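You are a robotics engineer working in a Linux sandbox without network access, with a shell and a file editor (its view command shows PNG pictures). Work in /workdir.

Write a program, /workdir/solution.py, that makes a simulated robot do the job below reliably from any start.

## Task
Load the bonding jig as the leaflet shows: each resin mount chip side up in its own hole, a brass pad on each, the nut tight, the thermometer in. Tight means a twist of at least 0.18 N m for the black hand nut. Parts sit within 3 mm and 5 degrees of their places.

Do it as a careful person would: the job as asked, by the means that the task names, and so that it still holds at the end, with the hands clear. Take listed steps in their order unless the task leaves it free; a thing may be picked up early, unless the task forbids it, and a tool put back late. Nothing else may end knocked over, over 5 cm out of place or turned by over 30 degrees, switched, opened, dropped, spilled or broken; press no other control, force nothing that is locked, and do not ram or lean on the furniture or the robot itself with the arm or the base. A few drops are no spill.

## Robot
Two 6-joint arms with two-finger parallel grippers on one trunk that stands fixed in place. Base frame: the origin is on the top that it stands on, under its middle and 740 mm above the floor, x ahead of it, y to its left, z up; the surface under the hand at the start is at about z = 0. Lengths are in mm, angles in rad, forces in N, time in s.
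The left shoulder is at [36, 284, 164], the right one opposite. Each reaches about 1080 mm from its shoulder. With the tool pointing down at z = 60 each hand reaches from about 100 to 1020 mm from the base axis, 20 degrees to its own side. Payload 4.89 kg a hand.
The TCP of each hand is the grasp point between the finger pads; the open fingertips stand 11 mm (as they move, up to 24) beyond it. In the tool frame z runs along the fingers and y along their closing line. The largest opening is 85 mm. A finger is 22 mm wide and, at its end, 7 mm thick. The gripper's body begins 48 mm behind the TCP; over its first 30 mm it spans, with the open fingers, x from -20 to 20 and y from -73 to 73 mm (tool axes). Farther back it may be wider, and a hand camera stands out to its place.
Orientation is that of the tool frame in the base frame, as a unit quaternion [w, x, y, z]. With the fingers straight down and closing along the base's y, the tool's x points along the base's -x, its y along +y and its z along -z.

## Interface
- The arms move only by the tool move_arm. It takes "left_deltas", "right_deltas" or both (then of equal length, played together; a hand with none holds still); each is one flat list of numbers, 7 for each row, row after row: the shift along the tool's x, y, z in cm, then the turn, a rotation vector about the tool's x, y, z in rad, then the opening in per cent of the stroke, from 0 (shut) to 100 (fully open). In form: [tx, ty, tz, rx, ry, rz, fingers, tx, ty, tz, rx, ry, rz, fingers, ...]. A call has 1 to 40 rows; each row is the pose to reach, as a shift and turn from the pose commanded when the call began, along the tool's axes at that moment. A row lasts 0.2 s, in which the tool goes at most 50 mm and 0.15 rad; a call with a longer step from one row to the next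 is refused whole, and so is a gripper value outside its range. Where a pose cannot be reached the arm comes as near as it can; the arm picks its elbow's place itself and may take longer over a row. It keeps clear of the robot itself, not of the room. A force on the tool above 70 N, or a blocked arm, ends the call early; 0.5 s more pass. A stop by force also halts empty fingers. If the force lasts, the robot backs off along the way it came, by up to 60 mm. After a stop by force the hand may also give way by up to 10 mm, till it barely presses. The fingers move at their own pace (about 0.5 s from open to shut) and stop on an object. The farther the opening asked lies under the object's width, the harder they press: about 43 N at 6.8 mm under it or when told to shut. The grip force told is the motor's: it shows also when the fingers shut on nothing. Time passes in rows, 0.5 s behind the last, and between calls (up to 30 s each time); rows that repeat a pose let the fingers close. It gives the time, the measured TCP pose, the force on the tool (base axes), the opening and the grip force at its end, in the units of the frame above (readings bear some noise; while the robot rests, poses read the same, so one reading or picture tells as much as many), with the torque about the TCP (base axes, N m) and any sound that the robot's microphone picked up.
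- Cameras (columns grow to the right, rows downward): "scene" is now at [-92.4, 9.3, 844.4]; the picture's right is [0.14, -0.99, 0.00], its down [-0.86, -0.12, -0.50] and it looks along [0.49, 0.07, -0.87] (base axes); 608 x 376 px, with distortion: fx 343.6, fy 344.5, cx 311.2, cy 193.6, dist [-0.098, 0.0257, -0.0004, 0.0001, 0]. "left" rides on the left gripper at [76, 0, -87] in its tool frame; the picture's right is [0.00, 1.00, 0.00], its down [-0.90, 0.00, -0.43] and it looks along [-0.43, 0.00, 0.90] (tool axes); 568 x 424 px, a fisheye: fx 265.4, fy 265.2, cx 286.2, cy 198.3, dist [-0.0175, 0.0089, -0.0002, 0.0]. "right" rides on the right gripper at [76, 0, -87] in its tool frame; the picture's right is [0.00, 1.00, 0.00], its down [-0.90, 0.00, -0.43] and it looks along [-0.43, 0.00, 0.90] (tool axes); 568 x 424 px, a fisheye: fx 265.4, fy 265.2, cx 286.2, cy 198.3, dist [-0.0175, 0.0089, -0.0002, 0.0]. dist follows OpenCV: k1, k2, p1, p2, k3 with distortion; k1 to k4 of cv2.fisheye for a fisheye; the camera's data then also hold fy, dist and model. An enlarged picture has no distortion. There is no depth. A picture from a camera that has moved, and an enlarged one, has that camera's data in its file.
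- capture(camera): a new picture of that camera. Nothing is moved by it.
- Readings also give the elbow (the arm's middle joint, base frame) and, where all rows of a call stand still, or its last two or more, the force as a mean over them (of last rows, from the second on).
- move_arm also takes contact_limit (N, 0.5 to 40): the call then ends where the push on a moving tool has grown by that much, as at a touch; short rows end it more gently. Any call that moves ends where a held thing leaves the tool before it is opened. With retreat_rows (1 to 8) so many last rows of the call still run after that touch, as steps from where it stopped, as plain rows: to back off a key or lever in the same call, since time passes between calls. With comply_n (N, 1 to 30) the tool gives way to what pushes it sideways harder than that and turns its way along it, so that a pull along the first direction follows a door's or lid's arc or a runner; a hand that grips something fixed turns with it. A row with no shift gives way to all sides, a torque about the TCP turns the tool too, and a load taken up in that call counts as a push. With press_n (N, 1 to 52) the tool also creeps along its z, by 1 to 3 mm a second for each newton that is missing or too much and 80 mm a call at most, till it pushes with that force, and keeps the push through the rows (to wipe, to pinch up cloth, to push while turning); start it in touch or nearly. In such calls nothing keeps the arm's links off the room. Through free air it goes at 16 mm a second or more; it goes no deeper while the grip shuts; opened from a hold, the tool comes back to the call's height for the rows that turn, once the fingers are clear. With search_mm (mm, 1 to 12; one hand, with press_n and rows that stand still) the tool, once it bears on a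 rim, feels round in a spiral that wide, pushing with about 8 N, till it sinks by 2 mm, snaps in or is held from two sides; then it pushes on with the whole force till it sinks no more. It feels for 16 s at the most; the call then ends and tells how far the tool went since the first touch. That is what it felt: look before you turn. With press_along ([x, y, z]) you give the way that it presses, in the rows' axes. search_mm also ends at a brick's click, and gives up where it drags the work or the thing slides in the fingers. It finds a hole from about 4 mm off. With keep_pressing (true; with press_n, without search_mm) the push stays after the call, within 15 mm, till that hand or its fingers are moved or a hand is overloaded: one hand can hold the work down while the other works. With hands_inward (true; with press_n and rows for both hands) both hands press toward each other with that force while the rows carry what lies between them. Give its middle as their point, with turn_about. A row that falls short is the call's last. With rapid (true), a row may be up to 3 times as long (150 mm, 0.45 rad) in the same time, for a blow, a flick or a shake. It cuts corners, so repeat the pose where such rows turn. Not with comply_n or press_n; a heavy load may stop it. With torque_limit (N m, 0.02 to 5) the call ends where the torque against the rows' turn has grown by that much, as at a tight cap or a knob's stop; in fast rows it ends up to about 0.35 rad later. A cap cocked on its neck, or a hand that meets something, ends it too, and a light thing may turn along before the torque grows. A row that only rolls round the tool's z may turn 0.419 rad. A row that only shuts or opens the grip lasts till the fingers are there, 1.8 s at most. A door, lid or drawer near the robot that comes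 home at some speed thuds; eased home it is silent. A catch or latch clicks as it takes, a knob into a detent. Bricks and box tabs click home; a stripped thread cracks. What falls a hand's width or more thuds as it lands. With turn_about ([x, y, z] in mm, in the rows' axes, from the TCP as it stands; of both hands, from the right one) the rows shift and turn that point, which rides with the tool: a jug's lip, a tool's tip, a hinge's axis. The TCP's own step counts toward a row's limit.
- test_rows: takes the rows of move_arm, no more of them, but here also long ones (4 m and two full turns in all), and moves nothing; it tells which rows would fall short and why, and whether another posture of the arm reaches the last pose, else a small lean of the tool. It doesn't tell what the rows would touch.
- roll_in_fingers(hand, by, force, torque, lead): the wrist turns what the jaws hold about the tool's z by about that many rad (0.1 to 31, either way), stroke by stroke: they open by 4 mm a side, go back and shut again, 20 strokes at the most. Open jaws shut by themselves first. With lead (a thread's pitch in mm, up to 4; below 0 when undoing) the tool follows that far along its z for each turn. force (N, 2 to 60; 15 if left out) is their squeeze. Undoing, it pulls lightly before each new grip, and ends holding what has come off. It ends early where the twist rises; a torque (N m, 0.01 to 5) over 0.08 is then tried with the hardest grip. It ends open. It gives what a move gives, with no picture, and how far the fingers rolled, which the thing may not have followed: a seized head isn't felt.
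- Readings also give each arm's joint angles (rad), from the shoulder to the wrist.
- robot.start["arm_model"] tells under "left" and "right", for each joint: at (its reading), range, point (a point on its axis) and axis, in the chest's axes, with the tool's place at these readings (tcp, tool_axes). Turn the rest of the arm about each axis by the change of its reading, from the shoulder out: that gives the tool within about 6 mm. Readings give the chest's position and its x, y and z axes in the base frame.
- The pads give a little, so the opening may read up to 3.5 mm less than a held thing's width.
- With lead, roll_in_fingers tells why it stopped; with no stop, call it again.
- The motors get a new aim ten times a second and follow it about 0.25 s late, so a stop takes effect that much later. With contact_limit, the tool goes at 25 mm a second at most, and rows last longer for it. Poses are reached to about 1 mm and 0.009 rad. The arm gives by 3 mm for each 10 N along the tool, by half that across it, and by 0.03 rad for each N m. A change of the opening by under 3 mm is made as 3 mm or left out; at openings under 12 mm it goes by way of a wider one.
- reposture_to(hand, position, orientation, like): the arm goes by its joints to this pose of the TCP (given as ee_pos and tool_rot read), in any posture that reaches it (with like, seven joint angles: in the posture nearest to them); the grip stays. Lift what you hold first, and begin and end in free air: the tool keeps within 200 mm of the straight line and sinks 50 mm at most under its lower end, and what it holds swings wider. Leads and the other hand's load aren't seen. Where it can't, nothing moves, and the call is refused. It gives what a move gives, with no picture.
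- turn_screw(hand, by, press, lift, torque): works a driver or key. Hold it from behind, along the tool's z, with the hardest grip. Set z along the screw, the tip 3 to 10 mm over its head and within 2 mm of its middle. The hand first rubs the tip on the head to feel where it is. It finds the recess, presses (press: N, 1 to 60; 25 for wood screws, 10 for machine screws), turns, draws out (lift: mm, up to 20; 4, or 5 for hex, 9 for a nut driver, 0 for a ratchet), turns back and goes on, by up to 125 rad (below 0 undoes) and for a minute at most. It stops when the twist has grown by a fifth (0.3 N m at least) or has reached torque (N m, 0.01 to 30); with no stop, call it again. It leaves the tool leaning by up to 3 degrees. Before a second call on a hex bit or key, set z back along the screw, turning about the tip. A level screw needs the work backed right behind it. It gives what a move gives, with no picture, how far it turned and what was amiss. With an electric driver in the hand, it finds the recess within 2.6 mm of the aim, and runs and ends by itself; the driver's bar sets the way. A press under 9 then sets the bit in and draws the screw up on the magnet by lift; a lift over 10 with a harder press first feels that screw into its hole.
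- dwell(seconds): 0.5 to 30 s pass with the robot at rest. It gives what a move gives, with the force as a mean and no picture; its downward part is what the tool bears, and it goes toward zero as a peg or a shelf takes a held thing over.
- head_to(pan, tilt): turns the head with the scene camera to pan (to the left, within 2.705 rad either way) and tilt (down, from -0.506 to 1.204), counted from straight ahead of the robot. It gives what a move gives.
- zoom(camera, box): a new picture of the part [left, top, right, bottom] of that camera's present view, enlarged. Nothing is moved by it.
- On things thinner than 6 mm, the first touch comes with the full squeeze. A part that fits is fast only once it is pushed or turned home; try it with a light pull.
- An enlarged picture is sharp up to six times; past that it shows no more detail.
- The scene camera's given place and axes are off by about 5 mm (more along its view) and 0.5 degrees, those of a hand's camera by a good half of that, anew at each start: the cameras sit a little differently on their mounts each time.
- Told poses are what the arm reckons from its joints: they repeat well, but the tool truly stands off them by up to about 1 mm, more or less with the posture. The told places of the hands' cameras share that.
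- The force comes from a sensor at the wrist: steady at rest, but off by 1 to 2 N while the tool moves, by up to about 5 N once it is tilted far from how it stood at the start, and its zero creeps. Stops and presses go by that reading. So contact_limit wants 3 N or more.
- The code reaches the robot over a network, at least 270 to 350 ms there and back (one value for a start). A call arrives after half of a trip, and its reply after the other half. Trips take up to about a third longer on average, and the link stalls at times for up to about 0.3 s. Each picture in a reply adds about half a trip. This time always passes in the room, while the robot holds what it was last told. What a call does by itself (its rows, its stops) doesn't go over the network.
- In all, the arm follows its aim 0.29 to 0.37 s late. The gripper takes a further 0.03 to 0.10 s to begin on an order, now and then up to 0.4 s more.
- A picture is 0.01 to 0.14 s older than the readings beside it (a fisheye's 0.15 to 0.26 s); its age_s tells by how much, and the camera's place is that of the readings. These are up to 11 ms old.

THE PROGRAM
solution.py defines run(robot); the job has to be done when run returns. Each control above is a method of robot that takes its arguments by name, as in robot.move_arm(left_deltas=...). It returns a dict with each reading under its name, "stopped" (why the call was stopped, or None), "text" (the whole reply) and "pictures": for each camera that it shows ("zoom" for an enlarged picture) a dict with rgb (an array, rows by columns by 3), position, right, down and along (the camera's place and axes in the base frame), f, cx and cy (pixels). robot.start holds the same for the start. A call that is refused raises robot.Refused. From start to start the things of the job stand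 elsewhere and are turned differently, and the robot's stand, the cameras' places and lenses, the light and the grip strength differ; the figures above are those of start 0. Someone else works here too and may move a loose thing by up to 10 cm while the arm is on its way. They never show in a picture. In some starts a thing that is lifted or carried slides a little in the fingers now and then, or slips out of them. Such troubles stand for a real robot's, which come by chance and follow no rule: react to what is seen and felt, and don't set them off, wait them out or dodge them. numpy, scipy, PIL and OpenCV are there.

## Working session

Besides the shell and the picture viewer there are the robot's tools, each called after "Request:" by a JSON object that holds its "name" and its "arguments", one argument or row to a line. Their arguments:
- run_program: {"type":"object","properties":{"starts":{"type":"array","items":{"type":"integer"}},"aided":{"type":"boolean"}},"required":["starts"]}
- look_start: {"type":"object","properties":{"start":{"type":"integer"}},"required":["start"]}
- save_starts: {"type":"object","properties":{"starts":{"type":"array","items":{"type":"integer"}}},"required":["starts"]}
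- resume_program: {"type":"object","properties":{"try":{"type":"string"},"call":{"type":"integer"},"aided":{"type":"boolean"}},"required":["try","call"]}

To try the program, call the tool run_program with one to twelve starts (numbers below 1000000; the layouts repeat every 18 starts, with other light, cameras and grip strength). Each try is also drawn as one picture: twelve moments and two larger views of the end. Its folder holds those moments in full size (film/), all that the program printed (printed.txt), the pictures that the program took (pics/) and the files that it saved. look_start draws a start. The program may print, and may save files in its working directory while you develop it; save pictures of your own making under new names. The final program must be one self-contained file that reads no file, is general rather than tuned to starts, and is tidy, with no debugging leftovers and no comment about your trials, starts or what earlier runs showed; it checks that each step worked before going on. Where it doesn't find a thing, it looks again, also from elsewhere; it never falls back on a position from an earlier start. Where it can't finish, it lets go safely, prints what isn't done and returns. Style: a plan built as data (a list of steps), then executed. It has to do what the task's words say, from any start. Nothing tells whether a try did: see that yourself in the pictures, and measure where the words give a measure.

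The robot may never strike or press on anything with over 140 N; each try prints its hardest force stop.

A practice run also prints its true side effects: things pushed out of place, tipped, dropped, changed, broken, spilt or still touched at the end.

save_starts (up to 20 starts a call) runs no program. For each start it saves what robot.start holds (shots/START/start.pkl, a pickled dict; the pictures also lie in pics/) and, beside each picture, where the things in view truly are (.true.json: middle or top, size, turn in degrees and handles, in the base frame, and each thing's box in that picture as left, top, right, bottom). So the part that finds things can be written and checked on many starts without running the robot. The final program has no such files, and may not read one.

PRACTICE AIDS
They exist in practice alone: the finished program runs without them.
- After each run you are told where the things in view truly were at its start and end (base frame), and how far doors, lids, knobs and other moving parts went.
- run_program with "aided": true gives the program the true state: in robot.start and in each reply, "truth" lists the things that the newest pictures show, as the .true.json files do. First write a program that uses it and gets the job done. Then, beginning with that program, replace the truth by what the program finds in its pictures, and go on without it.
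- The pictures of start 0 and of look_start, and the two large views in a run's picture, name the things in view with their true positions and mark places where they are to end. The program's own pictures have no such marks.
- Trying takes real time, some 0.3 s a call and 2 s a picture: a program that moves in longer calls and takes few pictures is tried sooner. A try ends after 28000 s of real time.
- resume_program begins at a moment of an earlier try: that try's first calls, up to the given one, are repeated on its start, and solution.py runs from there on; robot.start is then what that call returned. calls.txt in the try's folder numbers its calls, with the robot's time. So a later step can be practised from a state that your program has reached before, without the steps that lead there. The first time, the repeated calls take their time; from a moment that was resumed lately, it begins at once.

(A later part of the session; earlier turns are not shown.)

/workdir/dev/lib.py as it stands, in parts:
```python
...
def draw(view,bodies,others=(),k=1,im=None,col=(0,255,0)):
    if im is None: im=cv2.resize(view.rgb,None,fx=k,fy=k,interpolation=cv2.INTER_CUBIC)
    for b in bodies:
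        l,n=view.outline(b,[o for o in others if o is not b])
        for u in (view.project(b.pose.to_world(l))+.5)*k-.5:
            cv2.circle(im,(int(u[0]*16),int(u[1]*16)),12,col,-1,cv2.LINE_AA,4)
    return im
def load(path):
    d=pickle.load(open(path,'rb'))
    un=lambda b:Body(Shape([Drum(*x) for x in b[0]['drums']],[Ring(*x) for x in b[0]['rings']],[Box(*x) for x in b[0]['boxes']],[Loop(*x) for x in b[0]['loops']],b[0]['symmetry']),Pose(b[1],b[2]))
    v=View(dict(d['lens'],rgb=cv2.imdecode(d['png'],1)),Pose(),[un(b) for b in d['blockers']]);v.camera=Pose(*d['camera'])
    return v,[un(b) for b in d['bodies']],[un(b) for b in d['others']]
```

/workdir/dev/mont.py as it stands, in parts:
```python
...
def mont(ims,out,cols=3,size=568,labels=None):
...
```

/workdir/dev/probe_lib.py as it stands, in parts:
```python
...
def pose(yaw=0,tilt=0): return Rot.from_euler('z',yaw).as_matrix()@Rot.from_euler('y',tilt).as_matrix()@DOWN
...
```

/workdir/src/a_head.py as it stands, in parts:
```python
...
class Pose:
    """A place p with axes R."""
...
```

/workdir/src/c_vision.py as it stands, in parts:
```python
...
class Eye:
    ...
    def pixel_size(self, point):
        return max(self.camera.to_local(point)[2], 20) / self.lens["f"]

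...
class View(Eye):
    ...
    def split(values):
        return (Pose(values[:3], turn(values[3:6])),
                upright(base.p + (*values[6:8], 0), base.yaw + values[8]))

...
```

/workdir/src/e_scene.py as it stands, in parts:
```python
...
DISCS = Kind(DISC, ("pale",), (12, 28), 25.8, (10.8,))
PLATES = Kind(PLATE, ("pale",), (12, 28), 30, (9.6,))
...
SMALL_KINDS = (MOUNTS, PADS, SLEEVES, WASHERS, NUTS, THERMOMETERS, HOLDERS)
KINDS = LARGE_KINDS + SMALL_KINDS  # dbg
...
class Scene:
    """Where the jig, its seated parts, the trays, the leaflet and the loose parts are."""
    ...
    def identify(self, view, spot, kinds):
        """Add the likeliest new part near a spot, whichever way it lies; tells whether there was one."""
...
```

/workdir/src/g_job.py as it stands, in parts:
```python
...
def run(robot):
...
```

```bash
cd /workdir; cat src/f_grasp.py src/g_job.py
```

```text
# ---------------------------------------------------------------------------------------------
# Choosing how to hold a part

Transfer = namedtuple("Transfer", "cost arm rank pick place")
FINGER_GAP = 3.5
HOVER = 65.0
LEANS = (0, 0.2, -0.2, 0.4, -0.4, 0.55, -0.55, 0.7, -0.7, 0.8, -0.8)
LEAN_COST = 2.5


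def grasp_pose(kind, depth, yaw, lean):
    """The tool's pose in a part's frame, with the fingers' lowest corner at that depth."""
    axes = hand_axes(yaw, lean)
    aside = np.sign(lean) * min(15 * abs(np.sin(lean)), 6, 1.4 * kind.shape.radius - 15.5)
    height = depth + (11 - abs(aside)) * abs(np.sin(lean))
    return Pose(EZ * height - axes @ vec(aside, 0, fingertip(kind.width)), axes)


def open_width(kind):
    return round(kind.width + 2 * FINGER_GAP)


def hand_lift(relief, kind, pose, margin=1):
    """How far the hand, open or shut on a part, would have to rise to be clear."""
    (open_fingers, rest), shut_fingers = hand_points(open_width(kind)), hand_points(round(kind.width))[0]
    return max(relief.lift(pose.to_world(np.vstack([open_fingers, shut_fingers])), margin) + 0.3,
               relief.lift(pose.to_world(rest), margin + 5) + 5)


def pose_cost(arm, relief, kind, pose, rise):
    """How awkward a pose of the hand is, there and `rise` above; infinite if it can't be taken."""
    roll, slack = arm.posture(pose)
    if slack < 0 or hand_lift(relief, kind, pose) > 0:
        return np.inf
    slack = min(slack, arm.posture(pose.shifted(EZ * rise))[1])
    if slack < 0:
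        return np.inf
    tight = sum(hand_lift(relief, kind, pose, margin) > 0 for margin in (2, 4))
    lean = np.pi - pose.tilt
    stretch = level_distance(pose.p, arm.foot) / 850
    return LEAN_COST * lean ** 2 + 0.4 * tight + 0.6 * max(0, 1 - slack / 40) + 2 * stretch ** 4 + 0.03 * roll ** 2


def transfers(arms, relief, seen, target, symmetry):
    """The ways to take a part from where it lies to a target pose, roughly the best first."""
    kind, waiting = seen.kind, []
    rise = max(POST_TOP + 15 - target.p[2], HOVER)
    stride = max(1, kind.sides // symmetry)
    holds = sorted((rank + LEAN_COST * sum((abs(lean) - pose.tilt) ** 2 for pose in (seen.pose, target)), rank, lean)
                   for rank in range(len(kind.depths)) for lean in LEANS)
    for (_, rank, lean), next_least in zip(holds, [hold[0] for hold in holds[1:]] + [np.inf]):
        grasps = [grasp_pose(kind, kind.depths[rank], 2 * np.pi * k / kind.sides, lean) for k in range(kind.sides)]
        for arm in arms:
            picks = [pose_cost(arm, relief, kind, seen.pose @ grasp, HOVER) for grasp in grasps]
            if min(picks) == np.inf:
                continue
            places = [pose_cost(arm, relief, kind, (target @ g).shifted(EZ * kind.play), rise) for g in grasps]
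            for k in np.flatnonzero(np.isfinite(picks)):
                pick = seen.pose @ grasps[k]
                cost, m = min((places[m] + 0.06 * apart(pick, target @ grasps[m])[1], m)
                              for m in range(k % stride, len(grasps), stride))
                cost += picks[k] + rank + 0.06 * apart(arm.pose, pick)[1] + 0.3 * (arm is not arms[0])
                if cost < np.inf:
                    waiting.append(Transfer(cost, arm, rank, pick, target @ grasps[m]))
        waiting.sort(key=lambda transfer: transfer.cost)
        while waiting and waiting[0].cost <= next_least + 0.8:
            yield waiting.pop(0)


# ---------------------------------------------------------------------------------------------
# The job

@dataclass(eq=False)
class Step:
    """What to do (a method of Job) with which part, and where it is then, in the jig's frame."""
    action: str
    part: str
    kind: Kind
    colour: str
    seat: tuple

    def __str__(self):
        return f"{self.action} the {self.part}"


PLAN = [
    Step("place", "locating disc", DISCS, "pale", (0, 0, BED)),
    *[Step("place", f"{colour} mount", MOUNTS, colour, (*hole_place(k), BED))
      for k, colour in enumerate(MOUNTS.colours)],
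    *[Step("place", f"pad on the {colour} mount", PADS, "brass", (*hole_place(k), BED + 17))
      for k, colour in enumerate(MOUNTS.colours)],
    Step("place", "pressure plate", PLATES, "pale", (0, 0, BED + 29)),
    Step("place", "buffer sleeve", SLEEVES, "red", (0, 0, BED + 51)),
    Step("place", "washer", WASHERS, "pale", (0, 0, BED + 67)),
    Step("place", "hand nut", NUTS, "black", (0, 0, BED + 80)),
    Step("tighten", "hand nut", NUTS, "black", (0, 0, BED + 72)),
    Step("place", "thermometer", THERMOMETERS, "pale", (*WELL_AT, BED + 2.3)),
]
TRIES = 8
TWIST = 0.3
SEAT_TOLERANCE = 1.6
JIG_SPREAD = (30, 30, 1.5, 0.003, 0.003, 0.3)
# Where to look for a part, from the jig's middle, with y toward the part's own tray.
LOOKOUTS = ((0, 255), (30, 400), (-110, 130), (0, 0), (0, -255), (-110, -130), (30, -400))


class Job:
    """Carries out steps.  arms[0] is the working arm, and `held` the part that it last picked up."""

    def __init__(self, robot):
        self.robot = robot
        self.scene = Scene()
        self.arms = [Arm(robot, name) for name in HANDS]
        self.done = []
        self.held = self.trouble_at = None

    @property
    def arm(self):
        return self.arms[0]

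    def execute(self, plan):
        """Do the first step that isn't done, again and again; returns the steps that are left."""
        tries = Counter()
        while (left := [step for step in plan if step not in self.done]) and tries[left[0]] < TRIES:
            step = left[0]
            note("==", step)  # dbg
            try:
                tries[step] += 1
                if self.trouble_at is not None:
                    self.recover(step)
                if not self.scene.jig:
                    self.prepare()
                    dump(self)  # dbg
                if [s for s in plan if s not in self.done] == left:
                    getattr(self, step.action)(step)
                    dump(self)  # dbg
            except (Trouble, self.robot.Refused) as trouble:
                print(f"While trying to {step}: {trouble}")
                note("TROUBLE", trouble, self.arm.pose.p)  # dbg
                self.trouble_at = self.arm.pose.p * (1, 1, 0)
        return left

    # -- Getting ready

    def prepare(self):
        for arm in self.arms:
            arm.go(Pose((*arm.pose.p[:2], max(arm.pose.p[2], 420)), arm.pose.R))
        for arm in self.arms:
            arm.follow([arm.arc(arm.pose, self.parking(arm))])
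        for look in (None, (0, 1.05), (0.4, 1.0), (-0.4, 1.0)):
            if look:
                self.robot.head_to(pan=look[0], tilt=look[1])
            if self.scene.find_jig_and_leaflet(View(self.robot.capture(camera="scene")["pictures"]["scene"])):
                break
        else:
            raise Trouble("the jig and its leaflet were not found")
        for arm in self.arms[::-1]:
            self.take_turn(arm)
            self.calibrate()
            self.survey(self.scene.jig.p + arm.side * 255 * EY)

    @staticmethod
    def parking(arm):
        return Pose(arm.foot * (1, 1, 0) + (500, 50 * arm.side, 440), hand_axes(0))

    def take_turn(self, arm):
        """Make this the working arm, with the other one out of its way."""
        if arm is not self.arm:
            self.park()
            self.arms.reverse()

    def park(self):
        if apart(self.arm.pose, self.parking(self.arm))[0] > 20:
            self.arm.travel(self.parking(self.arm), self.scene.relief())

    def calibrate(self):
        """Learn how the hand's camera sits, from the bare base seen from three sides."""
        arm, scene = self.arm, self.scene
        for _ in range(3):
            views = []
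            for yaw in (-2.1, 0, 2.1):
                arm.travel(Pose(scene.jig.p + 205 * EZ, hand_axes(yaw - 0.6 * arm.side)), scene.relief())
                if not views:
                    self.find_jig(quarters=4)
                views.append(arm.look(scene.jig.p + 30 * EZ, 130))
            error, jig = calibrate(views, scene.jig)
            fits = [refine(view, Body(BASE, jig), spread=JIG_SPREAD) for view in views]
            note("calibrated", arm.name, error.p, rotvec_of(error.R) * 1000, jig.p, jig.yaw, [(round(f.quality, 2), f.pose.p - jig.p) for f in fits])  # dbg
            if all(fit.quality > 0.5 and apart(fit.pose, jig)[0] < 1.5 for fit in fits):
                arm.mount_error, scene.jig = error, jig
                return
        raise Trouble(f"the {arm.name} camera could not be calibrated")

    # -- Looking

    def find_jig(self, quarters=1):
        """Find the jig in a wide picture, wherever it has been pushed."""
        scene = self.scene
        view, shape = self.arm.look(scene.jig.p, 300), scene.assembly().shape
        guesses = [upright(p, scene.jig.yaw + 0.1 * k) for p in tiles(scene.jig.p, 110, 110, 55) for k in range(-3, 4)]
        rough = locate(view, shape, guesses, 40, spread=STANDING).pose
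        fit = max((refine(view, Body(shape, rough @ upright((0, 0, 0), k * np.pi / 2)), spread=STANDING)
                   for k in range(quarters)), key=lambda fit: fit.quality)
        note("find_jig", fit.pose.p, fit.pose.yaw, fit.quality)  # dbg
        show("findjig", view, [Body(shape, fit.pose)])  # dbg
        if fit.quality < 0.35:
            raise Trouble("the jig was not found")
        scene.jig = upright(fit.pose.p * (1, 1, 0), fit.pose.yaw)

    def vantage(self, relief, start, body):
        """The hand's pose near start from which its camera sees most of a body."""
        def worth(pose):
            if arm.posture(pose)[1] < 0 or relief.lift(pose.to_world(points), 12) > -10:
                return -np.inf
            return np.log(len(arm.eye(pose).outline(body, spacing=6)[0]) + 1) - 0.004 * apart(pose, start)[0]

        arm = self.arm
        points = arm.points(arm.load)
        shifts = [0 * EX, 60 * EZ] + [r * heading(a) for r in (60, 120) for a in np.arange(8) * np.pi / 4]
        return max((start.shifted(shift) for shift in shifts), key=worth)

    def measure_jig(self, hand):
        """Look at the jig from near a pose given in its frame, till it is seen where it is thought to be."""
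        arm, scene = self.arm, self.scene
        for _ in range(4):
            relief, believed = scene.relief(), scene.jig
            arm.travel(self.vantage(relief, believed @ hand, scene.assembly()), relief)
            view = arm.look(believed.p + 35 * EZ, 125)
            fit = locate(view, BASE, [believed], 10, [scene.stack()], JIG_SPREAD)
            note("jig", fit.pose.p, fit.pose.yaw, rotvec_of(swing(EZ, fit.pose.axis)) * 1000, fit.quality, fit.count)  # dbg
            show("jig", view, [Body(BASE, fit.pose)], [scene.stack()])  # dbg
            if fit.quality < 0.5:
                arm.travel(Pose(believed.p + 260 * EZ, arm.pose.R), relief)
                self.find_jig()
                continue
            scene.jig = upright(fit.pose.p * (1, 1, 0), fit.pose.yaw)
            if level_distance(fit.pose.p, believed.p) < 3:
                return view, fit.pose
        raise Trouble("the jig could not be measured")

    def measure_load(self):
        """See how the part really sits in the fingers."""
        arm = self.arm
        shape, believed = arm.load.shape, arm.pose @ arm.load.pose
        view = arm.look(middle_of(Body(shape, believed)), 1.1 * shape.radius + 22)
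        view.blockers.pop()
        x, y, z = arm.pose.R.T
        pinch = arm.pose.p + z * (fingertip(arm.width) - 5)
        guesses = [believed.turned(turn(y * angle), pinch) for angle in (0, -0.12, 0.12, -0.3, 0.3, -0.5, 0.5)]
        fit = locate(view, shape, guesses, 15, spread=(4, 1, 4, 0.03, 0.2, 0.05), axes=arm.pose.R, plane=(x, z))
        held = arm.pose.inverse() @ fit.pose
        note("load", held.p - arm.load.pose.p, np.degrees(rotvec_of(held.R @ arm.load.pose.R.T)), fit.quality, fit.count, arm.width)  # dbg
        show("load", view, [Body(shape, fit.pose)])  # dbg
        if fit.quality < 0.35:
            raise Trouble("it could not be made out in the fingers")
        arm.load = Body(shape, held)
        if shape is MOUNT and fit.pose.axis @ unit(view.camera.p - fit.pose.p) > 0.4 and not view.chip_shows(fit.pose):
            raise Trouble("its chip is not on top")

    def survey(self, middle):
        """Look down on the table round a point."""
        scene, relief = self.scene, self.scene.relief()
        options = [(abs(yaw) + lean + level_distance(middle, arm.foot) / 200, arm,
                    Pose(middle * (1, 1, 0) + 20 * heading(yaw) + 290 * EZ, hand_axes(yaw, lean)))
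                   for arm in self.arms for yaw in np.arange(-5, 7) * np.pi / 6 for lean in (0, 0.3)]
        for _, arm, pose in sorted(options, key=lambda option: option[0]):
            if arm.posture(pose)[1] > 0 and relief.lift(pose.to_world(arm.points()), 12) < -10:
                self.take_turn(arm)
                arm.travel(pose, relief)
                scene.survey(arm.look, middle, on_jig=level_distance(middle, scene.jig.p) < 170)
                note("survey", middle, [(KINDS.index(s.kind), s.colour, s.pose.p.round(), round(np.degrees(s.pose.tilt)), round(s.merit, 2)) for s in scene.loose])  # dbg
                return

    def seek(self, step):
        """The step's part as last seen; if there is none, look round for it."""
        side = 1 if step.kind in (DISCS, MOUNTS, THERMOMETERS) else -1
        lookouts = iter(LOOKOUTS)
        while not (seen := self.scene.sighting(step.kind, step.colour)):
            if not (lookout := next(lookouts, None)):
                raise Trouble("it was not found")
            self.survey(self.scene.jig.p + vec(*lookout, 0) * (1, side, 1))
        return seen

    def check(self, step, looks=(None, 0, 1.6, -1.6)):
        """Note a step as done if a picture, from here or from some side, shows its part in its seat."""
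        scene, shape = self.scene, step.kind.shape
        scene.seated[step.part] = Body(shape, Pose(step.seat))
        self.done = [other for other in self.done if other is not step]
        try:
            for yaw in looks:
                if yaw is not None:
                    self.measure_jig(Pose((*step.seat[:2], POST_TOP + 60), hand_axes(yaw)))
                view = self.arm.look(scene.jig.to_world(middle_of(scene.seated[step.part])), shape.radius + 25)
                if scene.confirm(view, step.part, step.kind, step.colour):
                    self.done.append(step)
                    return True
            return False
        finally:
            if all(other.part != step.part for other in self.done):
                del scene.seated[step.part]

    # -- Handling

    def choose(self, seen, target, symmetry):
        """The best transfer that the robot itself says it can carry out."""
        relief = self.scene.relief(seen)
        for transfer in islice(transfers(list(self.arms), relief, seen, target, symmetry), 30):
            _, arm, _, pick, place = transfer
            over_pick, over_place = pick.shifted(EZ * HOVER), place.shifted(EZ * HOVER)
            try:
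                legs = [*arm.route(arm.pose, over_pick, relief), straight(over_pick, pick),
                        *arm.route(pick, over_place, relief), straight(over_place, place)]
            except Trouble:
                continue
            self.take_turn(arm)
            counts = (1, 12, 1, 1, 1, 12, 1, 1)
            if arm.reaches([leg(k / count) for leg, count in zip(legs, counts) for k in range(1, count + 1)]):
                note("transfer", arm.name, "cost", transfer.cost, "rank", transfer.rank, "lean", np.pi - pick.tilt, np.pi - place.tilt, "roll", arm.posture(pick), arm.posture(place))  # dbg
                return transfer
            note("unreachable", arm.name, transfer.cost)  # dbg
        return None

    def plan_transfer(self, step, seen):
        """How to bring a part to its seat or, where that can't be done in one go, to a better rest first."""
        scene, shape = self.scene, seen.kind.shape
        direct = self.choose(seen, scene.jig @ Pose(step.seat), shape.symmetry)
        if direct and not (seen.kind is WASHERS and direct.rank):
            return direct, None
        spot = scene.free_spot(shape.radius, seen.middle if direct else (seen.middle + scene.jig.p) / 2)
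        on_side = [tipped(k * np.pi / 2, np.pi / 2) for k in range(4)] if seen.pose.tilt > 0.5 else []
        for axes in on_side if seen.kind is THERMOMETERS and on_side else [np.eye(3)] + on_side:
            rest = resting(shape, axes, spot)
            if aside := self.choose(seen, rest, ROUND):
                return aside, rest
        scene.loose.remove(seen)
        raise Trouble("there is no way to take hold of it")

    def approach(self, step):
        """Bring a hand over the step's part, and measure the part afresh."""
        for _ in range(4):
            seen = self.seek(step)
            transfer, _ = self.plan_transfer(step, seen)
            self.arm.travel(transfer.pick.shifted(EZ * HOVER), self.scene.relief())
            if self.scene.examine(self.arm.look(seen.middle, seen.kind.shape.radius + 30), seen):
                return seen
            self.survey(seen.middle)
        raise Trouble("it was not where it seemed to be")

    def pick(self, seen, transfer):
        arm, kind, pose = self.arm, seen.kind, transfer.pick
        arm.opening = open_width(kind)
        relief = self.scene.relief()
        above = max(relief.lift(pose.to_world(hand_points(round(kind.width))[0]), 8), 0) + 8
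        arm.travel(pose.shifted(EZ * HOVER), relief)
        arm.go(pose.shifted(EZ * above))
        if kind is WASHERS:
            if arm.feel(pose.shifted(-5 * EZ), limit=5, step=1.2):
                arm.go(arm.pose.shifted(EZ * (fingertip(kind.width) - fingertip(arm.width) + 0.3)))
        else:
            arm.feel(pose, step=5)
        if apart(arm.pose, pose)[0] > 3:
            raise Trouble("the fingers met something")
        arm.set_opening(0)
        note("grip", arm.width, arm.pose.p - pose.p, arm.force)  # dbg
        if not kind.width - 4 < arm.width < kind.width + 2.5:
            raise Trouble("the fingers did not get hold of it")
        held = arm.pose.inverse() @ seen.pose
        arm.load = Body(kind.shape, held.shifted(-EY * held.to_world(EZ * kind.depths[0])[1]))
        self.scene.loose.remove(seen)
        self.held = seen
        if kind is THERMOMETERS:
            arm.go(arm.pose.shifted(EZ * (HOLDER.height + 5)))

    def hand_for(self, target, planned):
        """The hand's pose that brings its load to a target, as near to the planned one as its symmetry allows."""
        shape, held = self.arm.load
        spin = (target.inverse() @ planned @ held).yaw
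        if shape.symmetry < NUT.symmetry:
            spin -= wrap(spin, 2 * np.pi / shape.symmetry)
        return target @ upright((0, 0, 0), spin) @ held.inverse()

    def find_seat(self, step, place):
        """Where a step's seat is now, seen from above a pose of the hand (in the jig's frame)."""
        view, jig = self.measure_jig(place.shifted(EZ * (POST_TOP + 15 - step.seat[2])))
        if step.kind in (MOUNTS, PADS):
            disc = refine(view, Body(self.scene.stack().shape, jig), [Body(BASE, jig)], (0.7, 0.7, 1e-4, 1e-6, 1e-6, 0.01))
            note("guide", disc.pose.to_world(vec(*step.seat)) - jig.to_world(vec(*step.seat)), disc.quality, disc.count)  # dbg
            jig = disc.pose if disc.quality > 0.4 else jig
        return upright(jig.to_world(vec(*step.seat)), jig.yaw)

    def set_in(self, step, place):
        """Carry the load to the jig and lower it into its seat."""
        arm, scene, kind = self.arm, self.scene, step.kind
        place = scene.jig.inverse() @ place
        for _ in range(3):
            seat = self.find_seat(step, place)
            self.measure_load()
            relief, goal = scene.relief(), self.hand_for(seat, scene.jig @ place)
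            if hand_lift(relief, kind, goal.shifted(EZ * kind.play), 0) > 2 or arm.posture(goal)[1] < -5:
                raise Trouble("it sits badly in the fingers")
            entry = relief.lift(seat.to_world(part_points(kind.shape)), 4)
            arm.travel(goal.shifted(EZ * (entry + 25)), relief)
            arm.go(goal.shifted(EZ * (entry + 10)))
            touched = arm.feel(goal.shifted(-6 * EZ), step=3 if entry > 20 else 2)
            note("lowered", touched, arm.pose.p - goal.p, arm.force, "entry", entry)  # dbg
            if (arm.pose.p - goal.p)[2] > kind.play + SEAT_TOLERANCE:
                arm.search(3)
                note("searched", arm.pose.p - goal.p, arm.force)  # dbg
            if -3 < (arm.pose.p - goal.p)[2] < kind.play + SEAT_TOLERANCE:
                return
        raise Trouble("it did not go into its seat")

    def let_go(self, opening):
        """Open the fingers that far and draw the hand straight up, till it is clear."""
        arm = self.arm
        arm.load = None
        arm.set_opening(min(opening, FULL_OPENING))
        rise = self.scene.relief().lift(arm.pose.to_world(arm.points()), 6)
        arm.go(arm.pose.shifted(EZ * max(rise + 8, 45)))
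        arm.opening = FULL_OPENING

    def set_down(self, goal):
        """Put the load down on a tray, with the hand at about that pose."""
        arm = self.arm
        arm.travel(goal.shifted(20 * EZ), self.scene.relief())
        arm.feel(goal.shifted(-8 * EZ), limit=5)
        self.held.pose = arm.pose @ arm.load.pose
        self.scene.loose.append(self.held)
        self.let_go(open_width(self.held.kind))

    def put_back(self):
        """Get rid of a load safely: set it down upright if the hand can, else as it hangs."""
        arm, relief = self.arm, self.scene.relief()
        shape, held = arm.load
        spot = self.scene.free_spot(shape.radius, arm.pose.p)
        goals = [resting(shape, turn(EZ * yaw) @ axes, spot) @ held.inverse()
                 for axes in (np.eye(3), arm.pose.R @ held.R) for yaw in np.arange(12) * np.pi / 6]
        costs = [pose_cost(arm, relief, self.held.kind, goal.shifted(2 * EZ), HOVER) + 0.1 * apart(arm.pose, goal)[1]
                 + 5 * (goal @ held).tilt for goal in goals]
        self.set_down(goals[np.argmin(costs)])

    def make_safe(self):
        """Empty the working hand and take it out from between things."""
        if self.arm.load:
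            self.put_back()
        elif self.scene.jig:
            self.let_go(self.arm.width + 2 * FINGER_GAP)

    def recover(self, step):
        """After a trouble: see that what could have been knocked still sits, and what lies round there."""
        self.make_safe()
        if self.scene.jig:
            if level_distance(self.trouble_at, self.scene.jig.p) < 170:
                self.measure_jig(Pose(EZ * (POST_TOP + 70), hand_axes(0)))
                exposed = [other for other in self.done if other.kind is PADS and step.kind in (PADS, PLATES)]
                for other in exposed:
                    self.check(other)
            self.survey(self.trouble_at)
        self.trouble_at = None

    # -- The steps

    def place(self, step):
        """Fetch a part and set it into its seat; a part that lies awkwardly is only laid better."""
        seen = self.approach(step)
        transfer, rest = self.plan_transfer(step, seen)
        self.pick(seen, transfer)
        if rest:
            return self.set_down(self.hand_for(rest, transfer.place))
        self.set_in(step, transfer.place)
        self.let_go(open_width(step.kind))
        if not self.check(step):
            raise Trouble("it does not sit in its seat")

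    def tighten(self, step):
        """Run the nut down its thread and turn it till the wrist feels the twist."""
        arm, scene = self.arm, self.scene
        grip = min((Pose(step.seat) @ grasp_pose(NUTS, 6, yaw, 0) for yaw in np.arange(12) * np.pi / 6),
                   key=lambda pose: pose_cost(arm, scene.relief(), NUTS, (scene.jig @ pose).shifted(HOVER * EZ), 0))
        grip = self.measure_jig(grip.shifted(HOVER * EZ))[1] @ grip
        grip = Pose(grip.p, swing(grip.axis, -EZ) @ grip.R)
        arm.opening = open_width(NUTS) + 6
        arm.travel(grip.shifted(45 * EZ), scene.relief())
        arm.go(grip.shifted(25 * EZ))
        if arm.feel(grip, step=5):
            raise Trouble("the fingers met something")
        tight = any(arm.roll(TWIST) for _ in range(5))
        self.let_go(arm.opening)
        if not (tight and self.check(step)):
            raise Trouble("it did not come down tight")


def run(robot):
    robot = Logged(robot)  # dbg
    job = Job(robot)
    left = job.execute(PLAN)
    try:
        if left:
            job.make_safe()
        if job.scene.jig:
            job.park()
    except (Trouble, robot.Refused) as trouble:
        print(f"While clearing the hands: {trouble}")
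    print("Not done: " + "; ".join(map(str, left)) if left else "The jig is loaded.")
    finish()  # dbg
```

```bash
cd /workdir; for f in build debug lib m mi resume x_survey; do echo "## $f"; cat dev/$f.py; done
```

```text
## build
import glob,sys,re
final='final' in sys.argv
parts=[open(f).read() for f in sorted(glob.glob('/workdir/src/*.py'))]
s=''.join(parts)
if final: s=''.join(l for l in s.splitlines(True) if not l.rstrip().endswith('# dbg'))
else:
    s+=open('/workdir/dev/debug.py').read()
    for a in sys.argv[1:]: s+='\n'+open(a).read()
compile(s,'solution.py','exec')
open('/workdir/solution.py','w').write(s);print(len(s.splitlines()),'lines')
## debug


import time as _time, pickle as _pickle, os as _os
_LOG = open("log.txt", "w")
_STATE = dict(n=0, t=0.0, t0=_time.time(), truth=None)


def _fmt(v):
    if isinstance(v, np.ndarray):
        return "[" + ",".join("%.2f" % x if abs(x - round(x)) > 1e-9 else "%d" % x for x in v.ravel()) + "]"
    if isinstance(v, (float, np.floating)):
        return "%.3f" % v
    if isinstance(v, (list, tuple)):
        return "(" + " ".join(_fmt(x) for x in v) + ")"
    return str(v)


def note(*a):
    _LOG.write("%4d %6.1f %4d " % (_STATE.get("calls", 0), _STATE["t"], _time.time() - _STATE["t0"]) + " ".join(_fmt(v) for v in a) + "\n")
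    _LOG.flush()


def show(name, view, bodies, others=(), **more):
    _STATE["n"] += 1
    im = view.rgb.copy()
    for b in bodies:
        for u in view.project(b.pose.to_world(view.outline(b, others)[0])):
            cv2.circle(im, (int(u[0] * 16), int(u[1] * 16)), 10, (0, 255, 0), -1, cv2.LINE_AA, 4)
    _os.makedirs("dbg", exist_ok=True)
    stem = "dbg/%03d_%s" % (_STATE["n"], name)
    cv2.imwrite(stem + ".jpg", im[..., ::-1], [cv2.IMWRITE_JPEG_QUALITY, 90])
    pack = lambda b: (dict(drums=[tuple(d) for d in b.shape.drums], rings=[tuple(d) for d in b.shape.rings], boxes=[tuple(d) for d in b.shape.boxes], loops=[tuple(d) for d in b.shape.loops], symmetry=b.shape.symmetry), b.pose.p, b.pose.R)
    lens = {k: v for k, v in view.lens.items() if k != "rgb"}
    _pickle.dump(dict(lens=lens, png=cv2.imencode(".png", view.rgb)[1], camera=(view.camera.p, view.camera.R), blockers=[pack(b) for b in view.blockers], bodies=[pack(b) for b in bodies], others=[pack(b) for b in others], more=more), open(stem + ".pkl", "wb"))
    note("      pic", stem)


class Logged:
    def __init__(self, robot):
        self._r, self.start, self.Refused = robot, robot.start, robot.Refused

    def __getattr__(self, name):
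        def call(**kw):
            reply = getattr(self._r, name)(**kw)
            _STATE["calls"] = _STATE.get("calls", 0) + 1
            _STATE["t"] = reply.get("t", _STATE["t"])
            if reply.get("stopped") and "contact_limit" not in kw:
                note("   STOPPED", name, reply["stopped"])
            extra = {k: v for k, v in reply.items() if "sound" in k or "heard" in k or "microphone" in k}
            if extra:
                note("   SOUND", extra)
            if "search_mm" in kw:
                note("   SEARCH", reply["stopped"], reply["text"][-300:].replace("\n", " | "))
            if name == "test_rows" and "short" in reply["text"]:
                note("   ", reply["text"][-200:])
            return reply
        return call


def finish():
    note("finished")


def dump(job):
    sc, pr = job.scene, lambda p: (p.p, p.R)
    start = job.robot.start
    slim = {k: v for k, v in start.items() if k not in ("pictures", "truth", "text")}
    slim["pictures"] = {h: dict(start["pictures"][h], rgb=np.zeros(start["pictures"][h]["rgb"].shape[:2] + (0,))) for h in HANDS}
    state = dict(start=slim, jig=pr(sc.jig), leaflet=pr(sc.leaflet), trays=[pr(t) for t in sc.trays],
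                 seated={n: pr(b.pose) for n, b in sc.seated.items()},
                 loose=[(KINDS.index(s.kind), pr(s.pose), s.quality, s.likeness) for s in sc.loose],
                 arms=[(a.name, pr(a.mount_error)) for a in job.arms], calls=_STATE.get("calls", 0), done=[PLAN.index(s) for s in job.done])
    _os.makedirs("state", exist_ok=True)
    _pickle.dump(state, open("state/%02d_%d.pkl" % (len(job.done), state["calls"]), "wb"))


def restore(robot, state):
    now = robot.start
    robot = Logged(robot)
    robot.start = state["start"]
    _STATE["calls"] = state["calls"]
    job = Job(robot)
    sc = job.scene
    sc.jig, sc.leaflet, sc.trays = Pose(*state["jig"]), Pose(*state["leaflet"]), [Pose(*t) for t in state["trays"]]
    job.done = [PLAN[k] for k in state["done"]]
    sc.seated = {st.part: Body(st.kind.shape, Pose(st.seat)) for st in job.done}
    sc.loose = [Sighting(KINDS[k], Pose(*p), q, l) for k, p, q, l in state["loose"]]
    job.arms.sort(key=lambda a: a.name != state["arms"][0][0])
    if "left_ee_pos" not in now:
        now = robot.dwell(seconds=0.5)
    for a, (_, e) in zip(job.arms, state["arms"]):
        a.mount_error = Pose(*e)
        a.read(now)
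    return job
## lib
import glob,pickle,sys,os
sys.path.insert(0,'/workdir/dev')
def note(*a): pass
def show(*a,**k): pass
for _f in sorted(glob.glob('/workdir/src/*.py')):
    exec(compile(open(_f).read(),_f,'exec'))
from mont import mont
np.set_printoptions(precision=2,suppress=True,linewidth=200)
def draw(view,bodies,others=(),k=1,im=None,col=(0,255,0)):
    if im is None: im=cv2.resize(view.rgb,None,fx=k,fy=k,interpolation=cv2.INTER_CUBIC)
    for b in bodies:
        l,n=view.outline(b,[o for o in others if o is not b])
        for u in (view.project(b.pose.to_world(l))+.5)*k-.5:
            cv2.circle(im,(int(u[0]*16),int(u[1]*16)),12,col,-1,cv2.LINE_AA,4)
    return im
def load(path):
    d=pickle.load(open(path,'rb'))
    un=lambda b:Body(Shape([Drum(*x) for x in b[0]['drums']],[Ring(*x) for x in b[0]['rings']],[Box(*x) for x in b[0]['boxes']],[Loop(*x) for x in b[0]['loops']],b[0]['symmetry']),Pose(b[1],b[2]))
    v=View(dict(d['lens'],rgb=cv2.imdecode(d['png'],1)),Pose(),[un(b) for b in d['blockers']]);v.camera=Pose(*d['camera'])
    return v,[un(b) for b in d['bodies']],[un(b) for b in d['others']]
## m
"""python dev/m.py RUN cols size name... : montage of debug pictures."""
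import sys,glob,cv2
sys.path.insert(0,'/workdir/dev')
from mont import mont
run=glob.glob(f'/workdir/runs/{sys.argv[1]}*')[0]
fs=[f for n in sys.argv[4:] for f in sorted(glob.glob(f'{run}/dbg/{n}*.jpg'))]
mont([cv2.imread(f)[...,::-1].copy() for f in fs],'/tmp/m.png',int(sys.argv[2]),int(sys.argv[3]),[f.split('/')[-1] for f in fs])
## mi
"""python dev/mi.py RUNDIR... : crops of all identify pictures."""
import sys,glob,cv2
sys.path.insert(0,'/workdir/dev')
from mont import mont
fs=[f for r in sys.argv[1:] for f in sorted(glob.glob(f'/workdir/runs/{r}/dbg/*identify.jpg'))]
mont([cv2.imread(f)[70:-70,70:-70,::-1].copy() for f in fs],'/tmp/m.png',10,190,[f.split('/')[-1][:3] for f in fs])
## resume
"""python dev/resume.py STATE.pkl [extra.py]: solution.py that goes on from a dumped state."""
import sys,base64,subprocess,pickle
blob=base64.b64encode(open(sys.argv[1],'rb').read()).decode()
open('/tmp/resume_tail.py','w').write(f"""
import base64 as _b64
_SAVED = _pickle.loads(_b64.b64decode("{blob}"))
def before(job): pass
def run(robot):
    job = restore(robot, _SAVED)
    before(job)
    print("left:", [str(s) for s in job.execute(PLAN)])
    job.make_safe(); job.park()
    finish()
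""")
subprocess.run(['python','/workdir/dev/build.py','/tmp/resume_tail.py']+sys.argv[2:])
print('call',pickle.load(open(sys.argv[1],'rb'))['calls'])
## x_survey
def run(robot):
    robot = Logged(robot)
    job = Job(robot)
    job.prepare()
    dump(job)
    print(len(job.scene.loose), Counter(KINDS.index(s.kind) for s in job.scene.loose).most_common())
```

```bash
cd /workdir; cat dev/mont.py; ls shots | head -30; python - <<'E'
import sys; sys.path.insert(0,'dev')
from lib import *
fs=['runs/013_start9/dbg/028_identify.pkl','runs/013_start13/dbg/033_identify.pkl','runs/013_start9/dbg/008_identify.pkl','runs/013_start9/dbg/010_identify.pkl']
ims=[]
for f in fs:
    v,b,o=load(f); print(v.rgb.shape, v.pixel_size(b[0].pose.p) if b else None, v.camera.p); ims.append(v.rgb.copy())
mont(ims,'/tmp/m.png',4,440,[f[-16:] for f in fs])
E
```

```text
import pickle,sys
from PIL import Image,ImageDraw
def mont(ims,out,cols=3,size=568,labels=None):
    rows=(len(ims)+cols-1)//cols
    W=Image.new('RGB',(size*cols,size*rows))
    for i,m in enumerate(ims):
        m=m if isinstance(m,Image.Image) else Image.fromarray(m)
        k=size/max(m.size); m=m.resize((int(m.size[0]*k),int(m.size[1]*k)),Image.LANCZOS)
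        if labels: ImageDraw.Draw(m).text((3,3),str(labels[i]),fill=(255,0,255))
        W.paste(m,((i%cols)*size,(i//cols)*size))
    W.save(out)
if __name__=='__main__':
    o=pickle.load(open(sys.argv[1]+'/out.pkl','rb'))
    ks=sys.argv[4:] or list(o)
    mont([o[k]['rgb'] for k in ks],'/tmp/m.png',int(sys.argv[2]),int(sys.argv[3]),ks)
0
1
10
11
12
13
14
15
16
17
2
3
4
5
6
7
8
9
(568, 568, 3) 0.22259321740963575 [330.09 375.85 381.03]
(568, 568, 3) 0.2501239103475045 [279.71 275.03 380.97]
(568, 568, 3) 0.21909940746226175 [ 335.02 -134.48  374.91]
(568, 568, 3) 0.20769653291941345 [ 335.02 -134.48  374.91]
```

View /tmp/m.png

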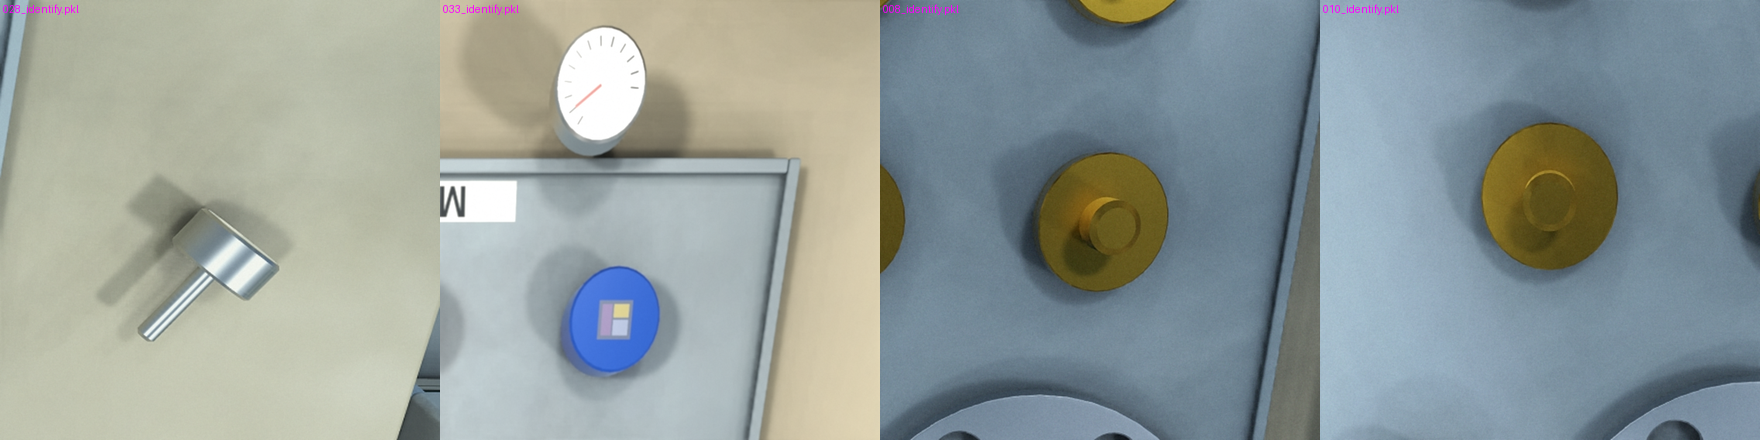

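```bash
cd /workdir; cat > dev/t_ident.py <<'E'
"""python dev/t_ident.py RUNDIR... : re-run identify on saved crops (neighbours and trays as saved)."""
import sys,time; sys.path.insert(0,'/workdir/dev')
import lib
from lib import *
NAMES='disc plate mount pad sleeve washer nut thermo holder'.split()
def scene_of(run):
    st=pickle.load(open(sorted(glob.glob(f'/workdir/runs/{run}/state/*.pkl'))[0],'rb'))
    sc=Scene(); sc.jig,sc.leaflet,sc.trays=Pose(*st['jig']),Pose(*st['leaflet']),[Pose(*t) for t in st['trays']]
    return sc
if __name__=='__main__':
    ims,labs=[],[]
    for arg in sys.argv[1:]:
        run,*only=arg.split(':')
        sc=scene_of(run)
        for f in sorted(glob.glob(f'/workdir/runs/{run}/dbg/*identify.pkl')):
            n=f.split('/')[-1][:3]
            if only and n not in only[0].split(','): continue
            v,b,o=load(f); more=pickle.load(open(f,'rb'))['more']
            big=v.pixel_size(more['spot'])*568>150 and b and b[0].shape.radius>40
            kinds=[DISCS if b[0].shape.radius>65 else PLATES] if big else SMALL_KINDS
            if only: sc.loose=[]
            msg=[]; lib.note=lambda *a: msg.append(a) if 'identify' in a[0] else None
            t=time.time(); n0=len(sc.loose); sc.identify(v,more['spot'],kinds); new=sc.loose[n0:]
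            print(run[4:],n,'%.1fs'%(time.time()-t),'+'+','.join(NAMES[KINDS.index(s.kind)] for s in new),' '.join('%s/%d/%.2f'%(NAMES[k],t,m) for k,t,m in msg[0][1][:3]))
            ims.append(draw(v,[s.body for s in new])[40:-40,40:-40]); labs.append(n+' '+','.join(NAMES[KINDS.index(s.kind)]+'%.2f'%s.merit for s in new))
    cols=int(np.ceil(np.sqrt(len(ims)*1.5)))
    mont(ims,'/tmp/m.png',cols,min(400,1800//cols),labs)
E
python dev/t_ident.py 013_start9:008,010,028 013_start13:033; python - <<'E'
import json,glob
for s in (9,13,5,7):
    for f in glob.glob(f'/workdir/shots/{s}/pics/*.true.json')+glob.glob(f'/workdir/shots/{s}/*.true.json'):
        d=json.load(open(f))
        for t in (d if isinstance(d,list) else d.get('things',d.values())):
            if 'therm' in json.dumps(t): print(s,f.split('/')[-1],json.dumps(t)[:250])
E
```

```text
start9 008 1.0s +pad pad/179/0.71 pad/0/0.71 nut/1/0.46
start9 010 0.9s +pad pad/179/0.82 pad/0/0.77 nut/1/0.47
start9 028 1.0s +mount mount/125/0.43 nut/56/0.40 thermo/56/0.34
start13 033 0.9s +washer washer/0/0.65 washer/37/0.59 thermo/6/0.45
```

```bash
cd /workdir; ls shots/9 shots/9/*; ls pics | head; python - <<'E'
import json,glob
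f=glob.glob('/workdir/shots/9/**/*.json',recursive=True); print(f)
E
ls runs/013_start9; grep -i thermo runs/013_start9/*.txt | head -5
```

```text
shots/9/start.pkl

shots/9:
pics
start.pkl

shots/9/pics:
000_left.json
000_left.png
000_left.true.json
000_right.json
000_right.png
000_right.true.json
000_scene.json
000_scene.png
000_scene.true.json
['/workdir/shots/9/pics/000_left.json', '/workdir/shots/9/pics/000_scene.json', '/workdir/shots/9/pics/000_scene.true.json', '/workdir/shots/9/pics/000_right.true.json', '/workdir/shots/9/pics/000_left.true.json', '/workdir/shots/9/pics/000_right.json']
calls.txt
dbg
film
film.png
log.txt
pics
printed.txt
solution.py
state
```

```bash
cd /workdir; head -c 900 shots/9/pics/000_scene.true.json; echo; python - <<'E'
import json,glob
for s in range(18):
    seen={}
    for f in glob.glob(f'/workdir/shots/{s}/pics/*.true.json'):
        d=json.load(open(f))
        L=d if isinstance(d,list) else [v for v in d.values() if isinstance(v,list)][0]
        for t in L:
            if 'therm' in json.dumps(t): seen=t
    print(s,json.dumps(seen)[:200])
E
```

```text
{"time_s": 0.0, "things": [{"name": "bonding jig base", "centre": [390.0, 120.0, 58.0], "size": [170.0, 170.0, 116.0], "yaw": -90.0, "tilt": 0, "foot_top_z": [0.0, 116.0], "box": [281, 172, 345, 229]}, {"name": "white locating disc", "centre": [455.0, 405.0, 21.0], "size": [138.0, 138.0, 26.0], "yaw": -90.0, "tilt": 0, "foot_top_z": [8.0, 34.0], "box": [216, 149, 257, 184]}, {"name": "red resin mount", "centre": [273.0, 351.0, 18.0], "size": [30.0, 30.0, 20.0], "yaw": -97.0, "tilt": 0, "foot_top_z": [8.0, 28.0], "box": [227, 209, 238, 221]}, {"name": "black resin mount", "centre": [350.0, 445.0, 18.0], "size": [30.0, 30.0, 20.0], "yaw": -90.0, "tilt": 0, "foot_top_z": [8.0,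 28.0], "box": [209, 183, 219, 194]}, {"name": "yellow resin mount", "centre": [287.0, 295.0, 18.0], "size": [30.0, 30.0, 20.0], "yaw": -90.0, "tilt": 0, "foot_top_z": [8.0, 28.0], "box": [246, 209, 256, 221]}, {"name"
0 {}
1 {}
2 {}
3 {}
4 {"name": "dial thermometer", "centre": [355.0, 280.0, 30.0], "size": [27.0, 27.0, 39.0], "yaw": -90.0, "tilt": 0, "foot_top_z": [10.0, 49.0], "box": [241, -53, 268, -30]}
5 {}
6 {}
7 {}
8 {}
9 {}
10 {}
11 {}
12 {}
13 {}
14 {"name": "dial thermometer", "centre": [405.0, 280.0, 30.0], "size": [27.0, 27.0, 39.0], "yaw": -90.0, "tilt": 0, "foot_top_z": [10.0, 49.0], "box": [287, -88, 313, -67]}
15 {}
16 {}
17 {}
```

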